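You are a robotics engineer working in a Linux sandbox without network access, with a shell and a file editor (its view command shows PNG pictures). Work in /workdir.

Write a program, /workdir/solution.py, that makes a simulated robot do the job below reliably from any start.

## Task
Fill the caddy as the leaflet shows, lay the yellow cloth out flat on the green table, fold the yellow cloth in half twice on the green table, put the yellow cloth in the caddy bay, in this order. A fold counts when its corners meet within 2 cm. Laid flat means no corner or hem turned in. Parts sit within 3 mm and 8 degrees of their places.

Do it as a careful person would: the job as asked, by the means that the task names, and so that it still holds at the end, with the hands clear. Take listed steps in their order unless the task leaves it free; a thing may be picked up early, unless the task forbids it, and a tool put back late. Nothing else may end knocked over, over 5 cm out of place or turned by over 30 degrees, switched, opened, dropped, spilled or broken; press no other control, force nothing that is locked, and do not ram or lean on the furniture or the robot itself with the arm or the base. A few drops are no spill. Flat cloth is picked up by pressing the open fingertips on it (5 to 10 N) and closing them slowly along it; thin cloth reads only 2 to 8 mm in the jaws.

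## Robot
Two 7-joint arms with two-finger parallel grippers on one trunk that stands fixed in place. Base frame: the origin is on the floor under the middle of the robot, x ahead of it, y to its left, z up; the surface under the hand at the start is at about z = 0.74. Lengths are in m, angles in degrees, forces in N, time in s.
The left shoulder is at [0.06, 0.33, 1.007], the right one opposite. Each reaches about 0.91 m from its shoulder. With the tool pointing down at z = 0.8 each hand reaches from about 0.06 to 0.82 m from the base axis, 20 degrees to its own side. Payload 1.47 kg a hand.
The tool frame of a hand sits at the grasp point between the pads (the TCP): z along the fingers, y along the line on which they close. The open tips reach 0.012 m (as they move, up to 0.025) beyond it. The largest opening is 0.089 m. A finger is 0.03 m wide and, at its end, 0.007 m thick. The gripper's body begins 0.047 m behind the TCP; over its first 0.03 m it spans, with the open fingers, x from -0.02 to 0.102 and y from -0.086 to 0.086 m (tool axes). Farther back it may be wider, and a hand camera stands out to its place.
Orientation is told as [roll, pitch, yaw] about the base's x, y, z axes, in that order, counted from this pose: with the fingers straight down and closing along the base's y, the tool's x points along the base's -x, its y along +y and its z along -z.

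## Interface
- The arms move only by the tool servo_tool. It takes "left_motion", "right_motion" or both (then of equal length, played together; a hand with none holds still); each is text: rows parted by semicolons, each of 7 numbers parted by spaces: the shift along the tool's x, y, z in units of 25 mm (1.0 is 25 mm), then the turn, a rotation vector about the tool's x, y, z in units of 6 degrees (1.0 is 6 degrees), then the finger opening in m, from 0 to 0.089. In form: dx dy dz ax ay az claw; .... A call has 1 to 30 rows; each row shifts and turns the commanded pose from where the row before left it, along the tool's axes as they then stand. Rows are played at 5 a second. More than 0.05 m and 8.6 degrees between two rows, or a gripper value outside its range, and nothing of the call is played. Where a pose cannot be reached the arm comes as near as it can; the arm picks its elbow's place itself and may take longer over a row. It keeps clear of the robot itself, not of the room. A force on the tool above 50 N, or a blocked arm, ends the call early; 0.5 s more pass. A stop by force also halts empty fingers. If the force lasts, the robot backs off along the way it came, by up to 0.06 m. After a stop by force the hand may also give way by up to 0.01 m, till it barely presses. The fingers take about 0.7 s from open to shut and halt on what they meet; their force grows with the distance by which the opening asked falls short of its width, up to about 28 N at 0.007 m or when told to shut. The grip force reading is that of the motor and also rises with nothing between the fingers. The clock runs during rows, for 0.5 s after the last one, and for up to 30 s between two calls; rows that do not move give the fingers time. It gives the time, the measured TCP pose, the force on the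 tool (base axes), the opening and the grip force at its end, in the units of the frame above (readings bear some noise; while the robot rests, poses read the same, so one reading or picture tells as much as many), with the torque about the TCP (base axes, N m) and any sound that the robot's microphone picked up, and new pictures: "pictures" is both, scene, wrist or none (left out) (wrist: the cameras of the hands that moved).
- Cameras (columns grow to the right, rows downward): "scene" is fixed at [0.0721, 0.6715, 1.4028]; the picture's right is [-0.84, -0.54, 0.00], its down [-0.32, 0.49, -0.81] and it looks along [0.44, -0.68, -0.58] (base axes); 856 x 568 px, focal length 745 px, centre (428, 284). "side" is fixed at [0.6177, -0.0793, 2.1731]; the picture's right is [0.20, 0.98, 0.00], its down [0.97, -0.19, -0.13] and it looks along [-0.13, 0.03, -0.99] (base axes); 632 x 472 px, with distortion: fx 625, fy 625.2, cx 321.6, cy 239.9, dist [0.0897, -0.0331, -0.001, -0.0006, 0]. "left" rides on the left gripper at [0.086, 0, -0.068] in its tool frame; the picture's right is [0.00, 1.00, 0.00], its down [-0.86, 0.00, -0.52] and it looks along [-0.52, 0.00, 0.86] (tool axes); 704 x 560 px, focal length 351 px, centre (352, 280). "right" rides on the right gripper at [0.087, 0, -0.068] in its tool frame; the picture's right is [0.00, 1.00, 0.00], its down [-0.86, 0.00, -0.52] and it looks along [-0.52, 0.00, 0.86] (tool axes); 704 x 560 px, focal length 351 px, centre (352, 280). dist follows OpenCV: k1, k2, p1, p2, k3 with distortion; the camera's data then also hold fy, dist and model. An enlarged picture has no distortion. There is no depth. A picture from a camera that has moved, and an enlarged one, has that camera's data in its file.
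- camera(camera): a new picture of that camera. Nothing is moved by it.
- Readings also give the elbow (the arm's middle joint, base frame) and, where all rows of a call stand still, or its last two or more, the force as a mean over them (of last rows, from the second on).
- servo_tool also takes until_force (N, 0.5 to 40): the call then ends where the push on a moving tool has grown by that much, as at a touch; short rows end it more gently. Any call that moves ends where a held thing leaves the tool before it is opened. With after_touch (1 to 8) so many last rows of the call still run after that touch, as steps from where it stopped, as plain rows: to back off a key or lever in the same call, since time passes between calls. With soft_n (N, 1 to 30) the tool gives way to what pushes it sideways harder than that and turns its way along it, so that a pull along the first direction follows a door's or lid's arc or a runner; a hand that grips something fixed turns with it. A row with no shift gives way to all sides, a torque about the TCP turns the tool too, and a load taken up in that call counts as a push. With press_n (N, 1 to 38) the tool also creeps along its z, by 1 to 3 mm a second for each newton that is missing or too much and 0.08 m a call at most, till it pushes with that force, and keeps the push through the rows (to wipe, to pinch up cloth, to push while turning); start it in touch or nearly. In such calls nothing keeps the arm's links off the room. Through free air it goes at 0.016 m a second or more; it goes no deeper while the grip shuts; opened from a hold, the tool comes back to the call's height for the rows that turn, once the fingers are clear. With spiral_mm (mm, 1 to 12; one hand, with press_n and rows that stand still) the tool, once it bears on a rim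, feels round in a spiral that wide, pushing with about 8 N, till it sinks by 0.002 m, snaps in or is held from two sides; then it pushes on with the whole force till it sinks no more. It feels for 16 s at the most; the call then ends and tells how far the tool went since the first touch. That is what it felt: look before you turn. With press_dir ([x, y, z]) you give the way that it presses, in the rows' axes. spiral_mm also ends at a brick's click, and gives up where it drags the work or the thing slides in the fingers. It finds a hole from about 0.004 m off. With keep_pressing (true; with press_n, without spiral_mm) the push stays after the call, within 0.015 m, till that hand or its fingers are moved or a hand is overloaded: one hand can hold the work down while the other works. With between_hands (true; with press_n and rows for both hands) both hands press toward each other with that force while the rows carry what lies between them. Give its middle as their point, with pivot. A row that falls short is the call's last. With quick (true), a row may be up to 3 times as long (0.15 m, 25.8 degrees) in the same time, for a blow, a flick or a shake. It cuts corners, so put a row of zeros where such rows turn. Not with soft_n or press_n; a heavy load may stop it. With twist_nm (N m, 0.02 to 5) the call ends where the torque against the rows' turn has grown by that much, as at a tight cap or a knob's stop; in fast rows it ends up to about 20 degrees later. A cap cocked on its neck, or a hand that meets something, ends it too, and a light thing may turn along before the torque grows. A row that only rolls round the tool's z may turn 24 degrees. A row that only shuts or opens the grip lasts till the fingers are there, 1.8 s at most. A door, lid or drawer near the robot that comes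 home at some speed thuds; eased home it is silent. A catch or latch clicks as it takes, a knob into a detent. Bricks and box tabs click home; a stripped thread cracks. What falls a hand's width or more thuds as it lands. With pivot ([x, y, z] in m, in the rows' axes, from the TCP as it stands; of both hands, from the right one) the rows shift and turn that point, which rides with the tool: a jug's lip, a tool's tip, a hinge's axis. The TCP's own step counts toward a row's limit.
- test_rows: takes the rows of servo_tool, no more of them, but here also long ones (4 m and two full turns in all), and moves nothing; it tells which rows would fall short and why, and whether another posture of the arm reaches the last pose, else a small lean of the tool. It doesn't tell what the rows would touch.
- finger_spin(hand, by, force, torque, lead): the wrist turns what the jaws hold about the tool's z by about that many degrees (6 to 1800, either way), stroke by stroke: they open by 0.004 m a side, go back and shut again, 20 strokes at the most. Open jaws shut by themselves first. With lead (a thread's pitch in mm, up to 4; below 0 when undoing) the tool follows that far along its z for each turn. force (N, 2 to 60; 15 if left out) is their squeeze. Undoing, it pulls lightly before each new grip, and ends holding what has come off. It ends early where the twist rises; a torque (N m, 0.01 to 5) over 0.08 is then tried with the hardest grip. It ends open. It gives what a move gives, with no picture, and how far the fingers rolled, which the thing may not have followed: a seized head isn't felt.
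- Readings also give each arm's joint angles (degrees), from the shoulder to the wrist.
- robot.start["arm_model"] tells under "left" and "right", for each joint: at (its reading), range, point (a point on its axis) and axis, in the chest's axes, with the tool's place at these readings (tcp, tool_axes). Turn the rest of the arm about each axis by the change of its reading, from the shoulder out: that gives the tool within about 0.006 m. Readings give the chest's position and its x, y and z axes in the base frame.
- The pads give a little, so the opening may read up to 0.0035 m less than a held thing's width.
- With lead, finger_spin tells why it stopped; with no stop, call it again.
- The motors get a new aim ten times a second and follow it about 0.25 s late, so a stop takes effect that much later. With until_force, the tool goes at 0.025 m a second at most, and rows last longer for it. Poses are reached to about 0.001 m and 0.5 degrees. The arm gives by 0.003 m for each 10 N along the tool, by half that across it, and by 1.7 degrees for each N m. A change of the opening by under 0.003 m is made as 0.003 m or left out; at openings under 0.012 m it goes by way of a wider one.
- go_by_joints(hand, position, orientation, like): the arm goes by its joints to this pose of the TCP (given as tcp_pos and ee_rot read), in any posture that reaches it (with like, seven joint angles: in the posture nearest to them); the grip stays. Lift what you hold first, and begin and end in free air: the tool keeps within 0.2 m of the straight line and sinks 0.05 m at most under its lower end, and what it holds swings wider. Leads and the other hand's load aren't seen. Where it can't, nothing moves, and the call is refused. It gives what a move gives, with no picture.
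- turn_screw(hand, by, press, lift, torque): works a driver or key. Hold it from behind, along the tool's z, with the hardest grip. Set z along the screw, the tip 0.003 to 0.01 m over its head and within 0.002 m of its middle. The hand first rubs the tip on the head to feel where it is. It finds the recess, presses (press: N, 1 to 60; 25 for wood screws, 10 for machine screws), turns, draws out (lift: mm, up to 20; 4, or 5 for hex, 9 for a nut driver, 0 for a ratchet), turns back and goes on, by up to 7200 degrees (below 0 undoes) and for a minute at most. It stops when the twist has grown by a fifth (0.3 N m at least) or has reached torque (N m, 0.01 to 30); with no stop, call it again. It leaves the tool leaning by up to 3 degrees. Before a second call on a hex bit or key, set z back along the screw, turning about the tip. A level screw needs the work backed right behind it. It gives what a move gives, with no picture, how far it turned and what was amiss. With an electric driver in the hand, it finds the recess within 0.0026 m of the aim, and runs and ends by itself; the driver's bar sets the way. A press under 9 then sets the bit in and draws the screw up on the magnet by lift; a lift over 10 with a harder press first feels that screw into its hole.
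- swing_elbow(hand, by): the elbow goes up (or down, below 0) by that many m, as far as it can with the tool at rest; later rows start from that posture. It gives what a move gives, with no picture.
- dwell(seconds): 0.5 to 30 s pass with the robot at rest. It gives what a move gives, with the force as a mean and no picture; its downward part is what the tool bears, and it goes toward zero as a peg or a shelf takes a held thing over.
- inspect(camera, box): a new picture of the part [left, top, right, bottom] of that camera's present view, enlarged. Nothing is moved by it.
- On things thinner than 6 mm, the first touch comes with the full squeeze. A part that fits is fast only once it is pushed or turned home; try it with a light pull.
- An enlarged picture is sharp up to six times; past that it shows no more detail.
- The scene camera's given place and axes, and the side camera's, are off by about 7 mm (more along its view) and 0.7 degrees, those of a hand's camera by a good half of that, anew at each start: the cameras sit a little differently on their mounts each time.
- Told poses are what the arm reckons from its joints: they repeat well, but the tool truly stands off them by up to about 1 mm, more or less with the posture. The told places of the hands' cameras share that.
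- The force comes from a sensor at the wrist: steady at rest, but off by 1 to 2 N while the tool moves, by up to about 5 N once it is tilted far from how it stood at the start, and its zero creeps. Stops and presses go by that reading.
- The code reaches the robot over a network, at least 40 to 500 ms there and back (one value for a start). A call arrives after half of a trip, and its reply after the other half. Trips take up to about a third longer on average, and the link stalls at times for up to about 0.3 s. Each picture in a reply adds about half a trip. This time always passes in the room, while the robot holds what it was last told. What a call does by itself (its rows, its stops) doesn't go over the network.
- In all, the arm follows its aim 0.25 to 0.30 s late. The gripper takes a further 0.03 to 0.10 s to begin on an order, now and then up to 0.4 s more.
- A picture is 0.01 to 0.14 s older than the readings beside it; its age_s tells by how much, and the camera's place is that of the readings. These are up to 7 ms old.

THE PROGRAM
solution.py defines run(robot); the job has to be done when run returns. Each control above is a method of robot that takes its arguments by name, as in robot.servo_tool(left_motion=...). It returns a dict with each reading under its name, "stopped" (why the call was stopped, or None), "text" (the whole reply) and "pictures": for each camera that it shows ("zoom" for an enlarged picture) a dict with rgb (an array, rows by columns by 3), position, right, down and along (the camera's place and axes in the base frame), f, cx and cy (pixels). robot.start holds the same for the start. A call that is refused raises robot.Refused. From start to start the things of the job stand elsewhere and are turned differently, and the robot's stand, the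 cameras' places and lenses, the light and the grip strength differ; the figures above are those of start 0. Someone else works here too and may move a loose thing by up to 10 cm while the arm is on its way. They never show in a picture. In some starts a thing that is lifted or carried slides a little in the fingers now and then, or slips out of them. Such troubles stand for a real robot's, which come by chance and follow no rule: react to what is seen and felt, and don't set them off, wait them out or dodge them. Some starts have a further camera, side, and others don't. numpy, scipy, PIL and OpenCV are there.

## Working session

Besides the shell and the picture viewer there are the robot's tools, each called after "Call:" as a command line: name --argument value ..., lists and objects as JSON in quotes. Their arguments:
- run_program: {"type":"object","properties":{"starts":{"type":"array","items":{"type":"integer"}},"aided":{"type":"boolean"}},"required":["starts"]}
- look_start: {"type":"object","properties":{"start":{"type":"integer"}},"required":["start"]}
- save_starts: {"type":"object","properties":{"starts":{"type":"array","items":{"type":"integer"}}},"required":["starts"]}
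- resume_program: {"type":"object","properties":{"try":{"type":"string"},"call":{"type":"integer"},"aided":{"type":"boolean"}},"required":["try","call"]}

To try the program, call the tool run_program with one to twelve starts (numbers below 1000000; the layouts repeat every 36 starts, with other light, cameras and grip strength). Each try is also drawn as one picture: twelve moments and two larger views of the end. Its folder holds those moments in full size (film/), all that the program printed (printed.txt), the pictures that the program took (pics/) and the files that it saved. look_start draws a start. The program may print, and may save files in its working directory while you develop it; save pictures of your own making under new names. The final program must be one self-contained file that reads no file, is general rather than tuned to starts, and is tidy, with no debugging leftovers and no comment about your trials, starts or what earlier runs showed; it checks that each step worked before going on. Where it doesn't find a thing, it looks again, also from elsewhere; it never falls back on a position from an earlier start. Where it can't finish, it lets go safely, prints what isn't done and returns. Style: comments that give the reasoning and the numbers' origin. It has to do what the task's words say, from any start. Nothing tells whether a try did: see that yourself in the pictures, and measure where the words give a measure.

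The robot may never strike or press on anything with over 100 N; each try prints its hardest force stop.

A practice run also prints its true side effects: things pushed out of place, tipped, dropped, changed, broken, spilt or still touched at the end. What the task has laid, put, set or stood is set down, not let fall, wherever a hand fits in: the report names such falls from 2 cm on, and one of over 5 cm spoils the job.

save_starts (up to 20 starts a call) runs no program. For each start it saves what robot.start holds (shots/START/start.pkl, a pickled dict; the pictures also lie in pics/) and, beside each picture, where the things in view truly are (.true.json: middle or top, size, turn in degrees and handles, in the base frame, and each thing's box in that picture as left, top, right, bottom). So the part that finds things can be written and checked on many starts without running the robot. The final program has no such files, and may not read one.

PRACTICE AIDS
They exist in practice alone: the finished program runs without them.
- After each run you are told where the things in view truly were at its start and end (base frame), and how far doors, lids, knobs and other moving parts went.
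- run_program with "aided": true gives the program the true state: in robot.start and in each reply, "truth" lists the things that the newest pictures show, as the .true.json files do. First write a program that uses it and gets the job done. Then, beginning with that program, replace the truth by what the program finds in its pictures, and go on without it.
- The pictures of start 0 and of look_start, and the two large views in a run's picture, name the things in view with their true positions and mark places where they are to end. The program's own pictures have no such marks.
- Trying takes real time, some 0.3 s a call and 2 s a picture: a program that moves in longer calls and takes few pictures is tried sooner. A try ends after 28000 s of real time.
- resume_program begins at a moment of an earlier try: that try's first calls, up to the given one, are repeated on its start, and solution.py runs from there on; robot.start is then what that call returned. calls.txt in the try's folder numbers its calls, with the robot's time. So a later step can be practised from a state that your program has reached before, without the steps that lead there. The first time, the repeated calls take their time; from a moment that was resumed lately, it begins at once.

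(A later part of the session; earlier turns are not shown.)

```bash
cd /workdir && cat src/80_handle.py
```

```text
# ---------------------------------------------------------------- holding the cloth

LAYER = 0.0013      # a pressed layer, measured by touch
HANG = 0.33         # fingertips this high above the table let the cloth hang free from two corners


def holding(bench, hand, xy, height, yaw, lean=(0, 0)):
    """The pose with the fingertips so high above this place that is in reach and clear of
    things, leaning out no more than it has to."""
    points = hand_points(0.0)
    for angle, aside in product(range(0, 69, 4), (0, -25, 25)):
        pose = Pose((0, 0), 0, yaw, lean + angle * towards(azimuth(hand, xy) + aside))
        pose = pose.shifted(lifted(xy, 0) - pose.world((0, 0, TIP)))
        pose = pose.shifted((0, 0, TABLE + height - pose.world(points)[:, 2].min()))
        if stretch_of(hand, pose) < ARM - 0.02 and bench.clearance(pose.world(points)) > 0.008:
            return pose
    raise Trouble("a place for the cloth is out of reach")


def arms_apart(bench, poses):
    """The gap between the two arms at these poses, each covered with a row of balls."""
    balls = []
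    for hand, pose in poses.items():
        joints = bench.posture(hand, pose)
        if joints is None:
            return -np.inf
        elbow, wrist = bench.rig.arms[hand].forward(joints)[2][3:5]
        tool = pose.world([(0, 0, 0), (0, 0, -0.07), (0, 0, -0.15), (0, 0, -0.23), (0.09, 0, -0.07)])
        balls.append(np.vstack([tool, np.linspace(wrist, elbow, 4)]))
    radii = np.array([0.035, 0.062, 0.062, 0.065, 0.035, 0.06, 0.075, 0.09, 0.1])
    return (np.linalg.norm(balls[0][:, None] - balls[1], axis=2) - radii[:, None] - radii).min()


def as_ways(stations):
    return {hand: [poses[hand] for poses in stations] for hand in stations[0]}


class Pinch:
    """Where the fingers gather the cloth, the direction in which they close (into the cloth, if
    it is at the rim), and the opening from which they start. With both fingers on the cloth,
    friction draws up the top layer alone. At a hem the inner finger pins all layers and stands
    still, while the outer one, lower by a step, pushes them up against it."""

    def __init__(self, xy, across, opening, step=0.0):
        self.xy, self.across, self.opening, self.step = np.array(xy, float), unit(across), opening, step
        self.held = self.xy + (step > 0) * (opening / 2 - 0.006) * self.across

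    @classmethod
    def at_hem(cls, xy, inward, opening=0.036, step=0.0015):
        """With the outer finger 5 mm off the hem."""
        return cls(xy + (opening / 2 - 0.005) * unit(inward), inward, opening, step)

    @classmethod
    def choices(cls, vertex, along):
        """The pinches at a vertex, those that close most squarely to this direction first. Where
        the cloth is rolled or lies in an unknown number of layers, both fingers go on it."""
        if vertex.clean > 0.4:
            pinches = [cls.at_hem(vertex.xy + 0.02 * leg, inward) for leg, inward in vertex.legs]
            return sorted(pinches, key=lambda pinch: abs(pinch.across @ along))
        turns = [0] + sorted((40, -40), key=lambda turn: abs(turned(vertex.inward, turn) @ along))
        return [cls(vertex.xy + 0.028 * vertex.inward, turned(vertex.inward, turn), 0.04) for turn in turns]

    def tilt(self, opening):
        """The lean that makes the step; the outer fingertip, 7 mm thick, bears with its outer edge."""
        return min(np.degrees(self.step / (opening + 0.007)), 16) * self.across

    def poses(self, bench, hand):
        """The poses for it, each with its slant. A hand may slant about the line of the jaws
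        alone, since both fingertips have to bear; they then do so with a corner."""
        if self.xy[0] + (self.across[0] if self.step < 0 else -abs(self.across[0])) * self.opening / 2 < bench.front + 0.004:
            return []
        floor = BAY_FLOOR if bench.caddy.in_bay(self.xy) > 0 else TABLE
        points, found = hand_points(self.opening), []
        for yaw, slant in product(yaw_choices(hand, self.xy, heading(self.across) - 90), (0, 9, -9, 18, -18, 27, -27, 36, -36)):
            pose = Pose((0, 0), 0, yaw, slant * towards(yaw) + self.tilt(self.opening))
            pose = pose.shifted(lifted(self.xy, 0) - pose.world((np.clip(slant / 2500, -0.01, 0.01), 0, TIP)))
            pose = pose.shifted((0, 0, floor - pose.world(points)[:, 2].min()))
            if stretch_of(hand, pose.shifted((0, 0, 0.07))) < ARM - 0.012 and bench.clearance(pose.world(points)) > 0.006:
                found.append((abs(slant), pose))
        return found

    def pose(self, bench, hand, yaw):
        """The most upright pose for it near this yaw."""
        for _, pose in sorted(self.poses(bench, hand), key=lambda option: option[0] + 0.1 * abs(option[1].yaw - yaw)):
            if bench.posture(hand, pose) is not None:
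                return pose
        raise Trouble("the cloth is out of reach")

    def narrowed(self, pose, opening):
        """The pose with the inner fingertip in the same place, at another opening."""
        side = np.sign(pose.axes[:2, 1] @ self.across)
        pin = pose.world((0, side * self.opening / 2, tip_reach(self.opening)))
        pose = Pose((0, 0), 0, pose.yaw, pose.lean + self.tilt(opening) - self.tilt(self.opening))
        return pose.shifted(pin - pose.world((0, side * opening / 2, tip_reach(opening))))

    def rows(self, pose, openings):
        """Rows that move the outer finger alone. The arm follows a row later than the fingers
        do, so its part comes a row earlier."""
        poses = [self.narrowed(pose, opening) for opening in [*openings, openings[-1]]]
        return [a.row_to(b, opening) for a, b, opening in zip(poses, poses[1:], openings)]


def has_cloth(rig, hand):
    """Empty jaws read 0; a single layer reads 1.5 mm."""
    return rig.asked[hand] == 0 and rig.width(hand) > 0.0007


def check_grip(rig, hands):
    if not all(has_cloth(rig, hand) for hand in hands):
        raise Trouble("the cloth is not in the fingers")


def hover(bench, pinches, poses):
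    for hand in sorted(poses):
        bench.travel(hand, poses[hand].shifted((0, 0, 0.06)), pinches[hand].opening)


def pressing(pose):
    return {"press_n": 7, "press_dir": [float(v) for v in pose.axes.T @ (0, 0, -1)]}


def press_down(rig, hand, pose, opening):
    """Sets the fingertips down with 7 N. The push stays when its call ends."""
    rig.go({hand: pose.shifted((0, 0, 0.001))}, grip=opening, speed=0.025, until_force=5)
    rig.fingers([hand], [opening] * 3, **pressing(pose))


def gather(rig, pinches, poses):
    """Presses the open fingertips on the cloth with 7 N, shuts them and lifts them a little. The
    push stays when its call ends, so two hands can pin the cloth before either draws at it."""
    rig.check(rig.go({hand: pose.shifted((0, 0, 0.02)) for hand, pose in poses.items()}, speed=0.1))
    for hand, pose in poses.items():
        press_down(rig, hand, pose, pinches[hand].opening)
        log('   PRESS',hand,pinches[hand].step,pinches[hand].opening,1000*(rig.pose(hand).p[2]-pose.p[2]),float(rig.force(hand)[2]),'at',1000*cross(np.array(rig.now[hand+'_torque'])[:2],pinches[hand].across)/-max(rig.force(hand)[2],1)) #D
    for hand, pose in poses.items():
        if pinches[hand].step:
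            rig.play({hand: pinches[hand].rows(pose, np.arange(pinches[hand].opening, 0.0119, -0.004))}, **pressing(pose))
    rig.fingers(list(poses), [0.0])
    log('   SHUT',[(h,rig.width(h),rig.now[h+'_grasp_force'],float(rig.force(h)[2])) for h in poses]) #D
    if ZOOM: [zoom(rig,'shut',h) for h in poses] #D
    # Friction on the table may stall the fingers; they close fully once the push is off.
    rig.go({hand: [rig.pose(hand).shifted((0, 0, up)) for up in (0.004, 0.004, 0.022)] for hand in poses}, speed=0.05)
    rig.aim.update({hand: None for hand in poses})


def take_hold(bench, pinches, poses, deeper=0.012):
    """Pinches the cloth from above; a hand that comes up empty tries again, farther in."""
    rig, empty = bench.rig, poses
    gather(rig, pinches, poses)
    log('   GRIP',[(h,rig.width(h),rig.now[h+'_grasp_force'],pinches[h].opening,pinches[h].step,round(np.linalg.norm(poses[h].lean))) for h in poses]) #D
    for _ in range(2):
        empty = {hand: pose.shifted(lifted(deeper * pinches[hand].across, 0)) for hand, pose in empty.items() if not has_cloth(rig, hand)}
        if empty and min(bench.clearance(pose.world(hand_points(0.045))) for pose in empty.values()) > 0.002:
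            for hand in empty:
                rig.fingers([hand], [pinches[hand].opening] * 2)
            gather(rig, pinches, empty)
            log('   REGRIP',[(h,rig.width(h),rig.now[h+'_grasp_force']) for h in empty]) #D
    check_grip(rig, poses)


def release(rig, hands, outward, sweep=0.025):
    """The gathered cloth stands doubled between the fingers. The front one makes way for it to
    spring open, while the rear one stays and then strokes it flat on its way out."""
    if ZOOM: [zoom(rig,'laid',h) for h in hands] #D
    rig.fingers(hands, [0.014] * 3)
    for ahead, up, opening in ((0.015, tip_reach(0.04) - TIP, 0.04), (sweep, 0, 0.04), (0, 0.05, 0.055)):
        rig.go({hand: rig.commanded(hand).shifted(lifted(ahead * outward, up)) for hand in hands}, grip=opening,
               speed=0.05 if ahead else 0.12, settle=ahead < 0.02)
        if ZOOM and ahead: [zoom(rig,'rel',h) for h in hands] #D


def stand_back(bench):
    """The right hand waits above the caddy's bay, out of the left camera's way."""
    xy, now = bench.caddy.xy + (-0.12, -0.08), bench.rig.pose("right")
    pose = reaching("right", xy, 0.96, np.clip(now.yaw, -270, -60), 0.04)
    if not bench.rig.is_at("right", pose, 0.01):
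        bench.travel("right", pose, 0.055)


def check_caddy(bench):
    """From where it waits, the right hand sees whether the caddy has been moved."""
    stand_back(bench)
    if not track_caddy(bench, bench.rig.look("right")):
        park(bench, "left")
        find_caddy_again(bench, "right")
        stand_back(bench)


def trail(bench, hand):
    """Lets the cloth hang from one hand and lays it out towards the caddy, so that the held point
    comes to lie where the right hand reaches it. Gives that place."""
    rig, end = bench.rig, np.array([bench.front + 0.17, bench.caddy.xy[1] + 0.22])
    # By one corner it hangs 0.38 m long. The last 0.08 m drag it, which unrolls a tucked-in tip.
    course = ((0.46, 0.42), (0.45, 0.39), (0.33, 0.31), (0.16, 0.14), (0.03, 0.03), (0, 0.006))
    yaw, now = 180 if hand == "left" else -180, rig.pose(hand)
    for share in (1, 0.7, 0.4, 0.1):
        try:
            up = holding(bench, hand, np.maximum(now.p[:2], (bench.front + 0.06, -1)), max(0.25, now.p[2] - TABLE - TIP), now.yaw)
            way = [up] + [holding(bench, hand, end + (0, share * behind), height, yaw) for behind, height in course]
        except Trouble:
            continue
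        rig.check(rig.go({hand: way}, speed=0.2))
        release(rig, [hand], towards(-90))
        return end
    raise Trouble("there is no room to lay the cloth")


def put_down(bench):
    """After a mishap: lays down what either hand still holds, and lets go."""
    rig = bench.rig
    hands = [hand for hand in SHOULDER if has_cloth(rig, hand)]
    if hands and rig.pose(hands[0]).p[2] > TABLE + 0.08:
        try:
            if hands[0] == "left":
                rig.fingers(["right"], [0.03] * 2)
                stand_back(bench)
            else:
                park(bench, "left")
            trail(bench, hands[0])
        except Trouble:
            pass
    for hand in SHOULDER:
        if has_cloth(rig, hand):
            rig.go({hand: rig.pose(hand).at(TABLE + TIP + 0.01)}, speed=0.025, until_force=4)
        if rig.asked[hand] == 0 or rig.pose(hand).p[2] < TABLE + 0.05:
            rig.fingers([hand], [0.035] * 3)
            rig.go({hand: rig.pose(hand).shifted((0, 0, 0.06))})


# ---------------------------------------------------------------- laying it flat

def square_round(outline):
    """The corners of the square that the cloth would cover with its turned-in parts opened. Where
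    that is not plain, it is the far hem that is missing, as that was held last."""
    def corners(x):
        return x[:2] + turned(SIDE / 2 * np.array([(-1, -1), (1, -1), (1, 1), (-1, 1)]), x[2])

    def misfit(x):
        outside = np.abs(turned(outline.points[::4] - x[:2], -x[2])).max(1) - SIDE / 2
        return np.log1p((outside / 0.003) ** 2).clip(0, 2.5).mean() + 100 * np.maximum(outside - 0.003, 0).mean() - 5 * x[0]

    box = np.float64(cv2.boxPoints(cv2.minAreaRect(np.float32(outline.points))))
    starts = [(*(b + SIDE / 2 * (unit(a - b) + unit(c - b))), heading(a - b)) for a, b, c in zip(box, np.roll(box, 1, 0), np.roll(box, 2, 0))]
    fits = [minimize(misfit, x, method="Nelder-Mead", options={"initial_simplex": x + np.diag([0.004, 0.004, 2, 0])[:, :3], "xatol": 0.01, "fatol": 1e-3})
            for x in np.array(starts)]
    return corners(min(fits, key=lambda fit: fit.fun).x)


def flaws_of(outline):
    """The places at which cloth is missing from that square, the deepest first: how deep, the
    point of the outline there, and the direction outward."""
    corners, flaws = square_round(outline), []
    for a, b in zip(corners, np.roll(corners, 1, 0)):
        for place in (a + t * (b - a) for t in (0, 0.2, 0.5, 0.8)):
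            rim = outline.points[np.linalg.norm(outline.points - place, axis=1).argmin()]
            if outline.depth(place) < 0:
                # A small gap tells little of its direction; that is then outward from the middle.
                flaws.append((np.linalg.norm(place - rim), rim, unit(place - rim + 0.05 * (place - corners.mean(0)))))
    return sorted(flaws, key=lambda flaw: -flaw[0])


def smooth_out(bench, depth, rim, outward):
    """One finger pins the cloth behind a flap that lies on top of it. The other one glides
    outward just above the cloth, rolls the flap open and irons its crease."""
    rig, opening = bench.rig, min(2 * depth + 0.05, 0.084)
    stroke = Pinch(rim + (opening / 2 - depth - 0.035) * outward, -outward, opening, -0.0006)
    pose = stroke.pose(bench, "left", 180)
    first = stroke.narrowed(pose, 0.014)
    bench.travel("left", first.shifted((0, 0, 0.04)), 0.014)
    rig.check(rig.go({"left": first.shifted((0, 0, 0.014))}))
    press_down(rig, "left", first, 0.014)
    if ZOOM: zoom(bench,'pin') #D
    rig.play({"left": stroke.rows(pose, np.linspace(0.014, opening, int(opening / 0.005)))}, **pressing(first))
    if ZOOM: zoom(bench,'spread') #D
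    rig.go({"left": rig.pose("left").shifted((0, 0, 0.05))}, grip=opening)


def smoothed(bench, outline):
    """Strokes out the flaws of a cloth that is at least three quarters open, for as long as that
    helps; it can't help what is tucked under. Gives the new outline."""
    def missing(flaws):
        return sum(depth for depth, _, _ in flaws)

    flaws = flaws_of(outline) if outline.area > 0.75 * SIDE ** 2 else []
    for _ in range(4):
        done = []
        for depth, rim, outward in flaws:
            if depth > 0.007 and len(done) < 3 and all(np.linalg.norm(rim - other) > 0.07 for other in done):
                try:
                    smooth_out(bench, depth, rim, outward)
                    done.append(rim)
                except Trouble as trouble:
                    log('TROUBLE smooth',str(trouble)) #D
                    continue
        if not done:
            break
        show(outline,'smooth',[Pinch(r,(1,0),0.004) for r in done]) #D
        before, outline = missing(flaws), look_at_cloth(bench)
        flaws = flaws_of(outline)
        state(outline,'s') #D
        if outline.is_flat() or missing(flaws) > 0.85 * before:
            break
    return outline


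def rate_corners(outline, held):
    """Rates from 0 to 1 how surely each vertex is a true corner: by its look, by the rating that
    it had when it was last held, and by having hung lowest, which only a corner can do."""
    for vertex in outline.vertices:
        vertex.corner = vertex.clean
    for xy, corner in held:
        vertex = min(outline.vertices, key=lambda v: np.linalg.norm(v.xy - xy) + 3e-4 * v.angle)
        if np.linalg.norm(vertex.xy - xy) < 0.07:
            vertex.corner = max(vertex.corner, 0.7 * corner)
    if held:
        vertex = max(outline.vertices, key=lambda v: min(np.linalg.norm(v.xy - xy) for xy, _ in held))
        vertex.corner = 0.5 + 0.5 * vertex.corner


def drag_out(bench, outline, tried):
    """Lifts the cloth by its most promising tip and lays it out from there."""
    def promise(vertex):
        again = sum(np.linalg.norm(vertex.xy - xy) < 0.03 for xy in tried)
        return np.linalg.norm(vertex.xy - outline.points.mean(0)) + 0.06 * vertex.corner - 3e-4 * vertex.angle - 0.02 * again

    for vertex in sorted(outline.vertices, key=promise, reverse=True):
        for pinch in Pinch.choices(vertex, left_of(vertex.inward)):
            if vertex.xy[1] < bench.caddy.xy[1] + 0.14:
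                park(bench, "right")
            try:
                poses = {"left": pinch.pose(bench, "left", 180)}
            except Trouble:
                continue
            tried.append(vertex.xy)
            show(outline,'drag',[pinch]) #D
            hover(bench, {"left": pinch}, poses)
            take_hold(bench, {"left": pinch}, poses)
            return [(trail(bench, "left"), vertex.corner)]
    raise Trouble("the cloth is out of reach")


def abreast(bench, right, across, height, yaws, leans=None):
    """Poses for both hands, the left one so far across from the right one. Under 0.22 m apart
    the left hand leans away from the right one's camera."""
    leans = leans or dict.fromkeys(SHOULDER, np.zeros(2))
    away = unit(across) * np.clip(450 * (0.22 - np.linalg.norm(across)), 0, 30)
    return {"right": holding(bench, "right", right, height, yaws["right"], leans["right"]),
            "left": holding(bench, "left", np.add(right, across), height, yaws["left"], leans["left"] - away)}


def lane(bench, corner):
    """Where the right hand lays the cloth: its y, and the x at which it ends. Unless that hand
    holds a corner, up to 0.08 m of cloth spread beyond it, towards the caddy."""
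    def cost(option):
        aside, ahead = option
        try:
            lean = holding(bench, "right", (bench.front + ahead + 0.04, bench.caddy.xy[1] + aside), 0.003, -90).lean
        except Trouble:
            return np.inf
        # The leaflet must leave room for both hands' last stroke.
        stroke = [Pose((bench.front + ahead + 0.04, bench.caddy.xy[1] + aside + y), TABLE + TIP, -90) for y in np.arange(0.03, 0.39, 0.07)]
        cramped = min(bench.clearance(pose.world(hand_points(0.04))) for pose in stroke) < 0.006
        return 0.003 * max(np.linalg.norm(lean) - 28, 0) + cramped - ahead - 0.6 * aside

    aside, ahead = min(product((0.185, 0.205) if corner > 0.6 else (0.2, 0.23, 0.26), (0.275, 0.29, 0.305, 0.315)), key=cost)
    return bench.caddy.xy[1] + aside, bench.front + ahead


class Lift:
    """Both hands take the cloth up from their pinches and turn it till it hangs across the
    table's front edge."""

    def __init__(self, pinches, poses, ends):
        self.pinches, self.poses, self.ends = pinches, poses, ends
        self.middle, self.across = (pinches["left"].held + pinches["right"].held) / 2, pinches["left"].held - pinches["right"].held
        # What the fingers gather along the line between the hands is missing from the span.
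        along = unit(self.across)
        self.across -= along * sum(0.003 + 0.02 * abs(pinch.across @ along) * (pinch.step == 0) for pinch in pinches.values())
        self.span, self.turn = np.linalg.norm(self.across), wrap(90 - heading(self.across))
        # The right hand's camera has to point away from the tall parts in the caddy.
        self.yaws = {"right": -90, "left": min((90, 270), key=lambda yaw: abs(yaw - poses["left"].yaw - self.turn))}
        self.twist = sum(abs(poses[hand].yaw + self.turn - self.yaws[hand]) for hand in poses)

    def stations(self, bench, y):
        first, last = self.middle, np.array([max(bench.front + 0.05, 0.3), y + self.span / 2])
        stations = []
        for t, height in ((0, 0.08), (0.15, 0.2), (0.4, 0.29), (0.7, HANG), (1, HANG)):
            across = turned(self.across, t * self.turn)
            yaws = {hand: (1 - t) * pose.yaw + t * self.yaws[hand] for hand, pose in self.poses.items()}
            leans = {hand: max(0, 1 - 1.5 * t) * pose.lean for hand, pose in self.poses.items()}
            stations.append(abreast(bench, first + t * (last - first) - across / 2, across, height, yaws, leans))
            if arms_apart(bench, stations[-1]) < 0.01:
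                raise Trouble("the arms would meet")
        return stations


def edges_of(outline):
    """The nearly straight pieces of the outline that are long enough to lift the cloth by, with
    their worth, the best first. A whole hem from corner to corner is worth most."""
    edges = []
    for a, b in product(outline.vertices, repeat=2):
        length = np.linalg.norm(b.xy - a.xy)
        if 0.19 < length < SIDE + 0.025:
            stray = np.abs(cross(unit(b.xy - a.xy), outline.stretch(a.index, b.index) - a.xy)).max()
            if stray < 0.04:
                whole = np.exp(-((length - SIDE) / 0.02) ** 2) * max(a.corner, b.corner)
                worth = sum(v.corner + 0.3 * (v.angle < 110) for v in (a, b)) + 0.4 * whole + min(length, SIDE) / 0.2 - stray / 0.03
                edges.append((worth, a, b))
    return sorted(edges, key=lambda edge: -edge[0])


def plan_lift(bench, right, left):
    """The handiest way to lift the cloth by these two vertices, with its stations and lane, or None."""
    lifts = []
    if left.xy[1] - right.xy[1] > -0.07:
        # In degrees of the wrists' twist: a second choice of pinch costs 200, a degree of slant 6.
        holds = [[(200 * rank + 6 * slant, pinch, pose) for rank, pinch in enumerate(Pinch.choices(vertex, unit(left.xy - right.xy)))
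                  for slant, pose in pinch.poses(bench, hand)] for hand, vertex in (("right", right), ("left", left))]
        for r, l in product(*holds):
            lift = Lift({"right": r[1], "left": l[1]}, {"right": r[2], "left": l[2]}, {"right": right, "left": left})
            lifts.append((r[0] + l[0] + lift.twist, lift))
    for _, lift in sorted(lifts, key=lambda option: option[0])[:150]:
        if arms_apart(bench, lift.poses) > 0.01:
            y, last = lane(bench, lift.ends["right"].corner)
            try:
                return lift, lift.stations(bench, y), y, last
            except Trouble:
                continue
    return None


def lay_out(bench, lift, stations, y, last):
    """Hangs the cloth between both hands and draws it over the table's front edge onto the table,
    which smooths out all that trails behind the hands."""
    rig, span = bench.rig, lift.span
    hover(bench, lift.pinches, lift.poses)
    take_hold(bench, lift.pinches, lift.poses)
    rig.check(rig.go(as_ways(stations), speed=0.2))
    check_grip(rig, SHOULDER)
    right, left = lift.ends["right"], lift.ends["left"]
    if min(right.clean, left.clean) < 0.4 or np.linalg.norm(right.xy - left.xy) < SIDE - 0.015:
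        # There may be slack between such holds, up to the cloth's diagonal.
        rig.go({"left": rig.commanded("left").shifted((0, 0.38 - span, 0))}, speed=0.025, until_force=3)
        span = rig.pose("left").world((0, 0, TIP))[1] - y - 0.008
        log('   STRETCH',lift.span,span) #D
        check_grip(rig, SHOULDER)
    first = max(bench.front - 0.03, 0.25)
    course = ((first, HANG), (first, HANG - 0.06), (first + 0.05, HANG - 0.12), (last - 0.08, 0.045), (last - 0.02, 0.012))
    way = [abreast(bench, (x, y), (0, span), height, lift.yaws) for x, height in course]
    # The hands end with the lean that their last stroke needs.
    way.append({hand: pose.shifted((-0.04, 0, 0)) for hand, pose in abreast(bench, (last + 0.04, y), (0, span), 0.0035, lift.yaws).items()})
    rig.check(rig.go(as_ways(way), speed=0.15))
    log('   LAID',[rig.width(h) for h in SHOULDER],[rig.pose(h).lean for h in SHOULDER],[rig.is_at(h,way[-1][h]) for h in SHOULDER],y-bench.caddy.xy[1],last-bench.front) #D
    release(rig, list(SHOULDER), towards(0))
    return [(np.array([last, y]), right.corner), (np.array([last, y + span]), left.corner)]


def ironed(bench, outline):
    """Corners that were pinched keep a curl, which would tuck them in when the cloth is folded."""
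    corners = outline.quad()[0]
    for corner in corners:
        outward = unit(corner - corners.mean(0))
        try:
            smooth_out(bench, 0.012, corner - 0.012 * outward, outward)
        except Trouble as trouble:
            log('TROUBLE iron',str(trouble)) #D
            continue
    outline = look_at_cloth(bench)
    state(outline,'i') #D
    return outline


def lay_flat(bench, good_enough, folded_at=None):
    """Lifts and lays the cloth, each time by better holds, till it lies as a whole square. If it
    lies folded, its top layer alone is taken first, at the places where its corners meet."""
    held, tried, idle, best = [], [], 0, 0
    for _ in range(ROUNDS):
        try:
            check_caddy(bench)
            outline = look_at_cloth(bench)
            state(outline) #D
            outline = smoothed(bench, outline)
            if outline.is_flat() and good_enough(outline):
                outline = ironed(bench, outline)
                if outline.is_flat() and good_enough(outline):
                    show(outline,'flat') #D
                    return outline
            rate_corners(outline, held)
            for vertex in outline.vertices if folded_at else ():
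                vertex.clean, vertex.corner = 0, float(any(np.linalg.norm(vertex.xy - xy) < 0.04 for xy in folded_at))
            # Some ways of lying double come back after every lift; a drag by one tip gets out of them.
            idle = 0 if outline.area > best + 0.003 else idle + 1
            best, folded_at = max(best, outline.area), None
            edges = edges_of(outline)[:6] if outline.area > 0.026 and (idle < 3 or outline.area > 0.07) else []
            # With the later vertex in the right hand the cloth lands on its other face, which
            # brings up what is tucked under, within reach of the strokes.
            holds = [(worth + 0.4 * (right is b and outline.area > 0.065), right, left) for worth, a, b in edges for right, left in ((a, b), (b, a))]
            plan = next(filter(None, (plan_lift(bench, *hold[1:]) for hold in sorted(holds, key=lambda hold: -hold[0]))), None)
            log('   EDGES',[('%.2f'%w,a.xy.round(2).tolist(),b.xy.round(2).tolist(),'*'*bool(plan and {a,b}==set(plan[0].ends.values()))) for w,a,b in edges]) #D
            if plan:
                show(outline,'lift',plan[0].pinches.values()) #D
                held = lay_out(bench, *plan)
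            else:
                held, best = drag_out(bench, outline, tried), 0
        except Trouble as trouble:
            log('TROUBLE',str(trouble)); print('!',str(trouble)[:24],end=' ') #D
            put_down(bench)
    raise Trouble("it did not come to lie flat")
```

```bash
cd /workdir && cat src/85_fold.py exp4.py src/dbg.py
```

```text
# ---------------------------------------------------------------- folding it and putting it away

def corners_from(outline, direction):
    """The outline's four corners, anticlockwise; the first two end the side that faces this way."""
    corners = outline.quad()[0]
    return np.roll(corners, -np.argmax((corners + np.roll(corners, -1, 0)) @ direction), 0)


def hand_for(bench, places):
    """The left hand if it reaches these places upright (0.69 m), or as well as the right one.
    The other hand makes room."""
    far = {hand: np.linalg.norm(np.array(places) - shoulder[:2], axis=1).max() for hand, shoulder in SHOULDER.items()}
    hand, other = ("left", "right") if far["left"] < max(0.69, far["right"]) else ("right", "left")
    park(bench, other)
    return hand


class Carry:
    """Takes hold of cloth that lies neatly, carries the held part along a way that is planned
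    beforehand, and lets go with a stroke in this direction."""

    def __init__(self, bench, pinches, poses, way, direction, sweep, least=0.0):
        self.pinches, self.poses, self.way, self.direction, self.sweep, self.least = pinches, poses, way, direction, sweep, least
        if len(pinches) == 2 and min(arms_apart(bench, poses) for poses in [poses] + way) < 0.01:
            raise Trouble("the arms would meet")

    def make(self, bench, outline):
        rig, hand = bench.rig, min(self.pinches)
        show(outline,'carry',self.pinches.values()) #D
        hover(bench, self.pinches, self.poses)
        if not outline.agrees_with(rig.look(hand), self.pinches[hand].xy):
            raise Trouble("the cloth is not where it was")
        take_hold(bench, self.pinches, self.poses, 0.002)
        if len(self.pinches)==1: print('w%.1f'%(1000*rig.width(hand)),end=' ') #D
        if rig.width(hand) < self.least:
            raise Trouble("the lower layer was not caught")
        for part in (self.way[:2], self.way[2:]):
            rig.check(rig.go(as_ways(part), speed=0.1, settle=1))
            check_grip(rig, self.pinches)
            if hand=='left' and len(self.pinches)==1: watch(bench,'held',hand) #D
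        release(rig, list(self.pinches), self.direction, self.sweep)


def first_fold(bench, outline):
    """Both hands take the cloth up along its middle line, so that the halves hang side by side
    with their corners together, and lay it down with that line leading."""
    near_left, near_right, far_right, far_left = corners_from(outline, towards(180))
    right, left = (near_right + far_right) / 2, (near_left + far_left) / 2
    along = unit(left - right)
    direction = left_of(along)
    pinches = {"right": Pinch(right + 0.02 * along, direction, 0.036), "left": Pinch(left - 0.02 * along, direction, 0.036)}
    poses = {"right": pinches["right"].pose(bench, "right", -90), "left": pinches["left"].pose(bench, "left", 270)}
    # A half hangs 0.13 m below the fingertips. The last 0.08 m drag it, which unrolls a corner
    # that came down the wrong way. The strip is to end abreast of the caddy's bay.
    end = np.array([bench.front + 0.085, max((left[1] + right[1]) / 2, bench.caddy.xy[1] + 0.335)])
    course = ((0.21, 0.15), (0.195, 0.125), (0.12, 0.06), (0.07, 0.022), (0, 0.006))
    half, turn = np.linalg.norm(pinches["left"].xy - pinches["right"].xy) / 2, wrap(90 - heading(along))
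    way = [{hand: holding(bench, hand, pinches[hand].xy, 0.14, pose.yaw, pose.lean) for hand, pose in poses.items()}]
    way += [{hand: holding(bench, hand, end + (back, side * half), height, poses[hand].yaw + turn)
             for hand, side in (("right", -1), ("left", 1))} for back, height in course]
    return Carry(bench, pinches, poses, way, towards(180), 0.025)


def can_fold(bench, outline):
    try:
        return bool(first_fold(bench, outline))
    except Trouble:
        return False


def second_fold(bench, outline):
    """Two hands don't fit side by side on the strip, but it is stiff enough to be turned over
    by one end, held a little towards its open side. That leaves the new fold facing the caddy."""
    a, b, c, d = corners_from(outline, towards(-90))
    pinch, direction = Pinch.at_hem(a + 0.57 * (b - a), left_of(b - a), *F2), left_of(unit(c - d))
    pose = pinch.pose(bench, "left", 180)
    # The fingers hold it as far from its end as the inner one stood, less the last closing.
    held = pinch.opening - 0.005
    first, last = a + 0.57 * (b - a) + held * pinch.across, d + 0.57 * (c - d) - (held - 0.002) * direction
    turn, radius = wrap(heading(direction) - heading(pinch.across)), SIDE / 2 - held
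    # The arch stays inside the half circle that the free cloth allows, so the lower half is not drawn.
    way = [{"left": holding(bench, "left", first + t * (last - first), max(height * radius, 0.009), pose.yaw + t * turn)}
           for t, height in ((0.15, 0.56), (0.5, 0.78), (0.8, 0.52), (0.97, 0.16), (1, 0))]
    return Carry(bench, {"left": pinch}, {"left": pose}, way, direction, held + 0.009, LEAST)


def into_bay(bench, outline):
    """Takes the folded cloth by its closed edge, which holds all four layers, and draws it low
    over the caddy's wall into the bay, so that it trails flat behind the hand."""
    caddy = bench.caddy
    a, b = corners_from(outline, towards(-90))[:2]
    pinch = Pinch.at_hem((a + b) / 2, left_of(unit(b - a)), 0.036, 0.0042)
    # The hand ends 0.075 m short of the far wall, which leaves room for its last stroke.
    course = [(caddy.world(BAY_MIDDLE + (0, y)), height) for y, height in ((0.17, 0.07), (0.09, 0.07), (0.02, 0.055), (-0.03, 0.028), (-0.041, 0.016))]
    hand = hand_for(bench, [pinch.xy, course[-1][0]])
    pose = pinch.pose(bench, hand, 180 if hand == "left" else -180)
    yaw = pose.yaw + wrap(caddy.angle - pose.yaw, 180)
    way = [holding(bench, hand, pinch.xy, 0.045, pose.yaw)] + [holding(bench, hand, xy, height, yaw) for xy, height in course]
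    return Carry(bench, {hand: pinch}, {hand: pose}, [{hand: pose} for pose in way], towards(caddy.angle - 90), 0.015)


class OpenCorner:
    """A corner of the folded cloth at which its own corners should meet, with the directions
    from it along the two sides. Layers look all alike, so they are told by touch."""

    def __init__(self, bench, outline, side):
        far = corners_from(outline, towards(0))
        self.xy, near, other = far[[0, 3, 1] if side < 0 else [1, 2, 0]]
        self.back, self.aside = unit(near - self.xy), unit(other - self.xy)
        self.bench, self.hand = bench, hand_for(bench, [self.xy])
        # In the bay the fingertips can't overhang the cloth as far, and the camera has to point
        # away from the tall parts.
        room = bench.caddy.in_bay(self.xy)
        self.overhang = 0.016 if room < -0.03 else min(room - 0.009, 0.016)
        self.yaw = mid_yaw(self.hand, self.xy) if room < -0.03 else 0

    def touch(self, back, aside):
        """Presses the shut fingertips (14 by 30 mm) on this place; gives their height."""
        bench, hand = self.bench, self.hand
        # Turned by 10 degrees, so that the last joint stays clear of its end.
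        probe = Pinch(self.xy + back * self.back + aside * self.aside, turned(self.aside, -10 * (hand == "right")), 0.0)
        pose = probe.pose(bench, hand, self.yaw)
        above = pose.shifted((0, 0, 0.022))
        if bench.rig.is_at(hand, above, 0.1):
            bench.rig.check(bench.rig.go({hand: [bench.rig.pose(hand).at(above.p[2] + 0.012), above.shifted((0, 0, 0.012)), above]}, grip=0.0, speed=0.12))
        else:
            bench.travel(hand, above.shifted((0, 0, 0.012)), 0.0)
        press_down(bench.rig, hand, pose, 0.0)
        log('   TOUCH',back,aside,1000*(bench.rig.pose(hand).p[2]-pose.p[2]),float(bench.rig.force(hand)[2]),pose.lean,cloth_truth()[0].round(3).tolist()) #D
        return bench.rig.pose(hand).p[2]

    def lift(self):
        self.bench.rig.go({self.hand: self.bench.rig.pose(self.hand).shifted((0, 0, 0.035))}, speed=0.12)

    def is_full(self):
        """Whether its last 14 mm each way are as thick as the cloth is farther in."""
        lack = self.touch(0.06, 0.06) - self.touch(0.015 - self.overhang, 0.007)
        self.lift()
        print('t%.1f'%(1000*lack),end=' ') #D
        return lack < 0.6 * LAYER

    def draw_top_layer(self, by):
        """A fingertip that slides over the cloth takes its top layer along."""
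        self.touch(0.03, 0.04)
        rig, pose = self.bench.rig, self.bench.rig.pose(self.hand)
        rig.go({self.hand: pose.shifted(lifted(-by * self.aside, 0))}, speed=0.015, **{**pressing(pose), "press_n": 4})
        self.lift()


def look_at_fold(bench, near, length, distance):
    """The outline of the folded cloth, which must be a rectangle of this length and half the
    cloth's width. Layers that lie 20 mm apart would make it 10 mm wider."""
    hand = hand_for(bench, [near - (0.05, 0)])
    floor = BAY_FLOOR if bench.caddy.in_bay(near) > 0 else TABLE
    outline = look_at_cloth(bench, near, distance, floor + 0.005, hand)
    corners = corners_from(outline, towards(0))
    excess = np.linalg.norm(corners - np.roll(corners, -1, 0), axis=1) - (length, SIDE / 2, length, SIDE / 2)
    gaps(outline,'F1' if length>0.2 else 'F2' if floor==TABLE else 'BAY'); show(outline,'fold' if floor==TABLE else 'bay') #D
    outline.neat = outline.whole and outline.quad()[1] < 0.014 and np.abs(excess).max() < 0.012
    return outline

ROUNDS=12; LEAST=0
def need(ok,why):
    if not ok: raise Trouble(why)
def retruth(bench,hand,tag):
    bench.rig.look(hand); c=cloth_truth()[0]; iu=np.triu_indices(4,1); d=np.linalg.norm(c[:,None]-c,axis=2)[iu]; log('  C',tag,c.round(3).tolist()); print(tag,np.round(1000*d.max()),end=' ')
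def run(robot):
    global SPY,VAR,F2
    SPY=robot=Spy(robot); SPY.limit=830; VAR=layout(); folded_at=None
    try:
        bench=cloth_bench(robot)
        for attempt in range(6):
            F2=[(0.05,0.0023),(0.036,0.002),(0.05,0.0017),(0.043,0.0021)][(VAR+attempt)%4]
            try:
                o=lay_flat(bench,lambda o:can_fold(bench,o),folded_at); folded_at=None
                plan=first_fold(bench,o); plan.make(bench,o); near=np.mean([p.p[:2] for p in plan.way[-1].values()],0)+(0.05,0)
                o=look_at_fold(bench,near,SIDE,0.4); need(o.neat,'untidy1'); folded_at=list(corners_from(o,towards(0))[:2])
                ok=[OpenCorner(bench,o,s).is_full() for s in(1,-1)]
                o=look_at_fold(bench,near,SIDE,0.4)
                print('P%.0f/%.1f'%(1000*F2[0],1000*F2[1]),end=' ')
                park(bench,'right'); second_fold(bench,o).make(bench,o); folded_at=None; near=near+(0,0.073)
                o=look_at_fold(bench,near,SIDE/2,0.3); need(o.neat,'untidy2'); k=OpenCorner(bench,o,1); folded_at=[k.xy]; k.is_full()
                check_caddy(bench)
                into_bay(bench,o).make(bench,o); folded_at=None; near=bench.caddy.world(BAY_MIDDLE)
                o=look_at_fold(bench,near,SIDE/2,0.34); need(o.neat,'untidy3'); k=OpenCorner(bench,o,1); folded_at=[k.xy]; k.is_full()
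                for _ in range(2):
                    k.draw_top_layer(0.009); retruth(bench,k.hand,'D'); k.is_full()
                o=look_at_fold(bench,near,SIDE/2,0.34)
                if SPY.clock>600: break
            except Trouble as t: print('TROUBLE',t,end=' '); log('TROUBLE',str(t)); put_down(bench)
            print('|',end=' ')
    except TimeoutError: print('time')

# ---- debugging layer
import os, json
LOG=open('log.txt','w')
def log(*a):
    LOG.write(' '.join(('%.4f'%x if isinstance(x,float) else np.array2string(x,precision=4,suppress_small=True,max_line_width=200) if isinstance(x,np.ndarray) else str(x)) for x in a)+'\n'); LOG.flush()
class Spy:
    def __init__(s,robot): s.r=robot; s.start=robot.start; s.Refused=robot.Refused; s.n=0; s.truth={}; s.clock=0; s.limit=1e9; s.take(robot.start)
    def take(s,r):
        for t in r.get('truth',[]): s.truth[t['name']]=t
        s.clock=r.get('clock',s.clock)
    def __getattr__(s,name):
        f=getattr(s.r,name)
        def g(**k):
            if s.clock>s.limit: raise TimeoutError()
            r=f(**k); s.n+=1; s.take(r)
            hs=[h for h in('left','right') if h+'_motion' in k or k.get('hand')==h]
            o=' '.join('%s=%s'%(a,b) for a,b in k.items() if not a.endswith('_motion'))
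            if name!='test_rows':
                log('  #%d %.1f %s %s'%(s.n,s.clock,name[:6],o),*['%s n%d p%s r%s F%s w%.4f g%.0f j7=%.0f e%s'%(h[0],k.get(h+'_motion','').count(';')+1,r[h+'_tcp_pos'],r[h+'_ee_rot'],r[h+'_contact_force'],r[h+'_grip_width'],r[h+'_grasp_force'],r[h+'_joint angles'][6],np.round(r[h+'_elbow'],2)) for h in hs if h+'_tcp_pos' in r],*(['STOP',r['stopped']] if r.get('stopped') else []),
                    *[l for l in r['text'].split('\n') if ('short' in l or 'sound' in l or 'heard' in l) and name=='servo_tool'])
            return r
        return g
SPY=None
def cloth_truth():
    c=SPY.truth.get('yellow cloth') if SPY else None
    return (np.array(c['own_corners']),c['lies_open']) if c else (None,None)
NS=[0]
def save(name,img):
    NS[0]+=1; cv2.imwrite('d%02d_%s.jpg'%(NS[0],name),np.ascontiguousarray(img[...,::-1]))
TN={'black jar':'black cream jar','brown jar':'brown cream jar','red jar':'red cream jar','dauber':'round dauber','cleaner bottle':'small cleaner bottle','spray can':'proofing spray can','suede pack':'suede rubber pack','lace pack':'lace pack'}
def err(name,p):
    t=SPY.truth.get(TN[name])
    if not t: return '%.4f,%.4f'%tuple(p.xy)
    return '(%.1f,%.1f%s)'%(*(1000*(p.xy-t['centre'][:2])),',%.1f'%wrap(p.angle+90-t['yaw'],180) if PARTS[name].box else '')
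def inhand(name,grasp,bench):
    t=SPY.truth.get(TN[name])
    if not t: return ''
    ps=bench.rig.pose('right'); s=Spot(t['centre'],0,t['centre'][2]-PARTS[name].height/2)
    return 'off%s tilt%s yaw%s'%(np.round(1000*(ps.p-grasp.pose(s,ps.yaw).p),1),t.get('tilt'),t['yaw'])
def show(o,name,pinches=(),marks=()):
    c=SPY.truth['wooden caddy']['centre'][:2]+np.array([-0.25,0.06]) if name[:3]!='bay' else SPY.truth['wooden caddy']['centre'][:2]+np.array([-0.25,-0.3])
    im=np.clip(o.view.from_above(o.view.image,c,(0.48,0.62),o.z)*1.3,0,255).astype(np.uint8); px=lambda q:tuple(int(v) for v in((np.array(q[:2])-c)*1000)[::-1])
    for v in o.vertices: cv2.circle(im,px(v.xy),3,(0,0,255),-1); cv2.putText(im,'%.0f'%(v.clean*10),px(v.xy-0.02*v.inward),0,0.7,(0,0,255),2)
    tc,op=cloth_truth()
    if tc is not None:
        for q in tc: cv2.circle(im,px(q),7,(255,0,0),2)
        cv2.putText(im,'%.2f A%.4f'%(op,o.area),(5,470),0,0.9,(255,255,255),2)
    for m,col in zip(pinches,((255,0,255),(0,255,255))):
        u=m.across; v=left_of(u)
        for sg in(-1,1): cv2.line(im,px(m.xy+sg*u*m.opening/2-v*0.015),px(m.xy+sg*u*m.opening/2+v*0.015),col,3)
    save(name,im)
def cloth_bench(robot):
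    """bench for cloth-only experiments"""
    rig=Rig(robot); bench=Bench(rig)
    for n in PARTS: t=SPY.truth[TN[n]]; bench.spots[n]=Spot(t['centre'],t['yaw']-90); bench.trust[n]=1
    views=search_caddy(bench)[1:]; bench.leaflet=find_leaflet(views,bench.caddy)
    C=np.array(SPY.truth['wooden caddy']['centre'][:2]); bench.front=C[0]-0.208; bench.right_end=C[1]-0.508
    park(bench,'right'); views=calibrate(bench,'left'); bench.leaflet=find_leaflet(views,bench.caddy) or bench.leaflet
    bench.stowed=set(PARTS); bench.spots={}
    return bench
def gaps(o,tag):
    q,st=o.quad(); c=cloth_truth()[0]; iu=np.triu_indices(4,1)
    d=np.linalg.norm(c[:,None]-c,axis=2)[iu]; d2=np.linalg.norm(c[:,None,:2]-c[:,:2],axis=2)[iu]; k=np.argsort(d); k=k[:2] if tag=='F1' else k[-1:]
    log('STATE',tag,o.area,st,o.whole,np.linalg.norm(q-np.roll(q,1,0),axis=1),'3d',d[k],'2d',d2[k],c.round(3).tolist()); print(tag,'/'.join('%.0f'%(1000*x) for x in d[k]),'(%.0f)'%(1000*d2[k].max()),end=' ')
def runno(): return int(os.path.basename(os.getcwd()).split('_')[0]) if os.path.basename(os.getcwd())[:3].isdigit() else -1
def snap(bench,tag,at,half=110):
    """zoomed scene picture round a place + truth"""
    r=bench.rig.robot
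    if not hasattr(snap,'v'): snap.v=View(r.camera(camera='scene')['pictures']['scene'])
    u,v=snap.v.pixel(np.array(at)); H,W=snap.v.rgb.shape[:2]; u=np.clip(u,half*1.29,W-half*1.29); v=np.clip(v,half,H-half)
    p=r.inspect(camera='scene',box=[int(u-half*1.29),int(v-half),int(u+half*1.29),int(v+half)])['pictures']
    save(tag,np.clip(list(p.values())[0]['rgb']*1.4,0,255).astype(np.uint8))
def observer(bench,cam,target):
    """right hand so that its camera stands at cam and looks at target"""
    d=unit(np.array(target)-cam); az=heading(d); off=np.degrees(np.arccos(-d[2]))
    p=Pose((0,0),0,az if az<0 else az-360,(off-31.2)*towards(az)); p=p.shifted(np.array(cam)-p.world(CAMERA))
    return p
def watch(bench,tag,hand='right'):
    v=bench.rig.look(hand); save(tag,v.rgb[::-1,::-1] if v.axes[2,1]>0 else v.rgb); log('  C',tag,cloth_truth()[0].round(3).tolist(),'w',bench.rig.width('left'))
ZOOM=False
def zoom(rig,tag,hand='left'):
    rig=getattr(rig,'rig',rig); p=rig.robot.inspect(camera=hand,box=[212,215,492,430])['pictures']; save(tag+'_'+hand[0],list(p.values())[0]['rgb']); log('  C',tag,cloth_truth()[0].round(3).tolist(),'w',rig.width(hand))
def state(o,tag=''):
    log('STATE',o.area,cloth_truth()[1],o.whole,o.quad()[1],o.is_flat(),tag,cloth_truth()[0].round(3).tolist()); print(tag+'%.0f'%(100*cloth_truth()[1]),end=' ')
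```

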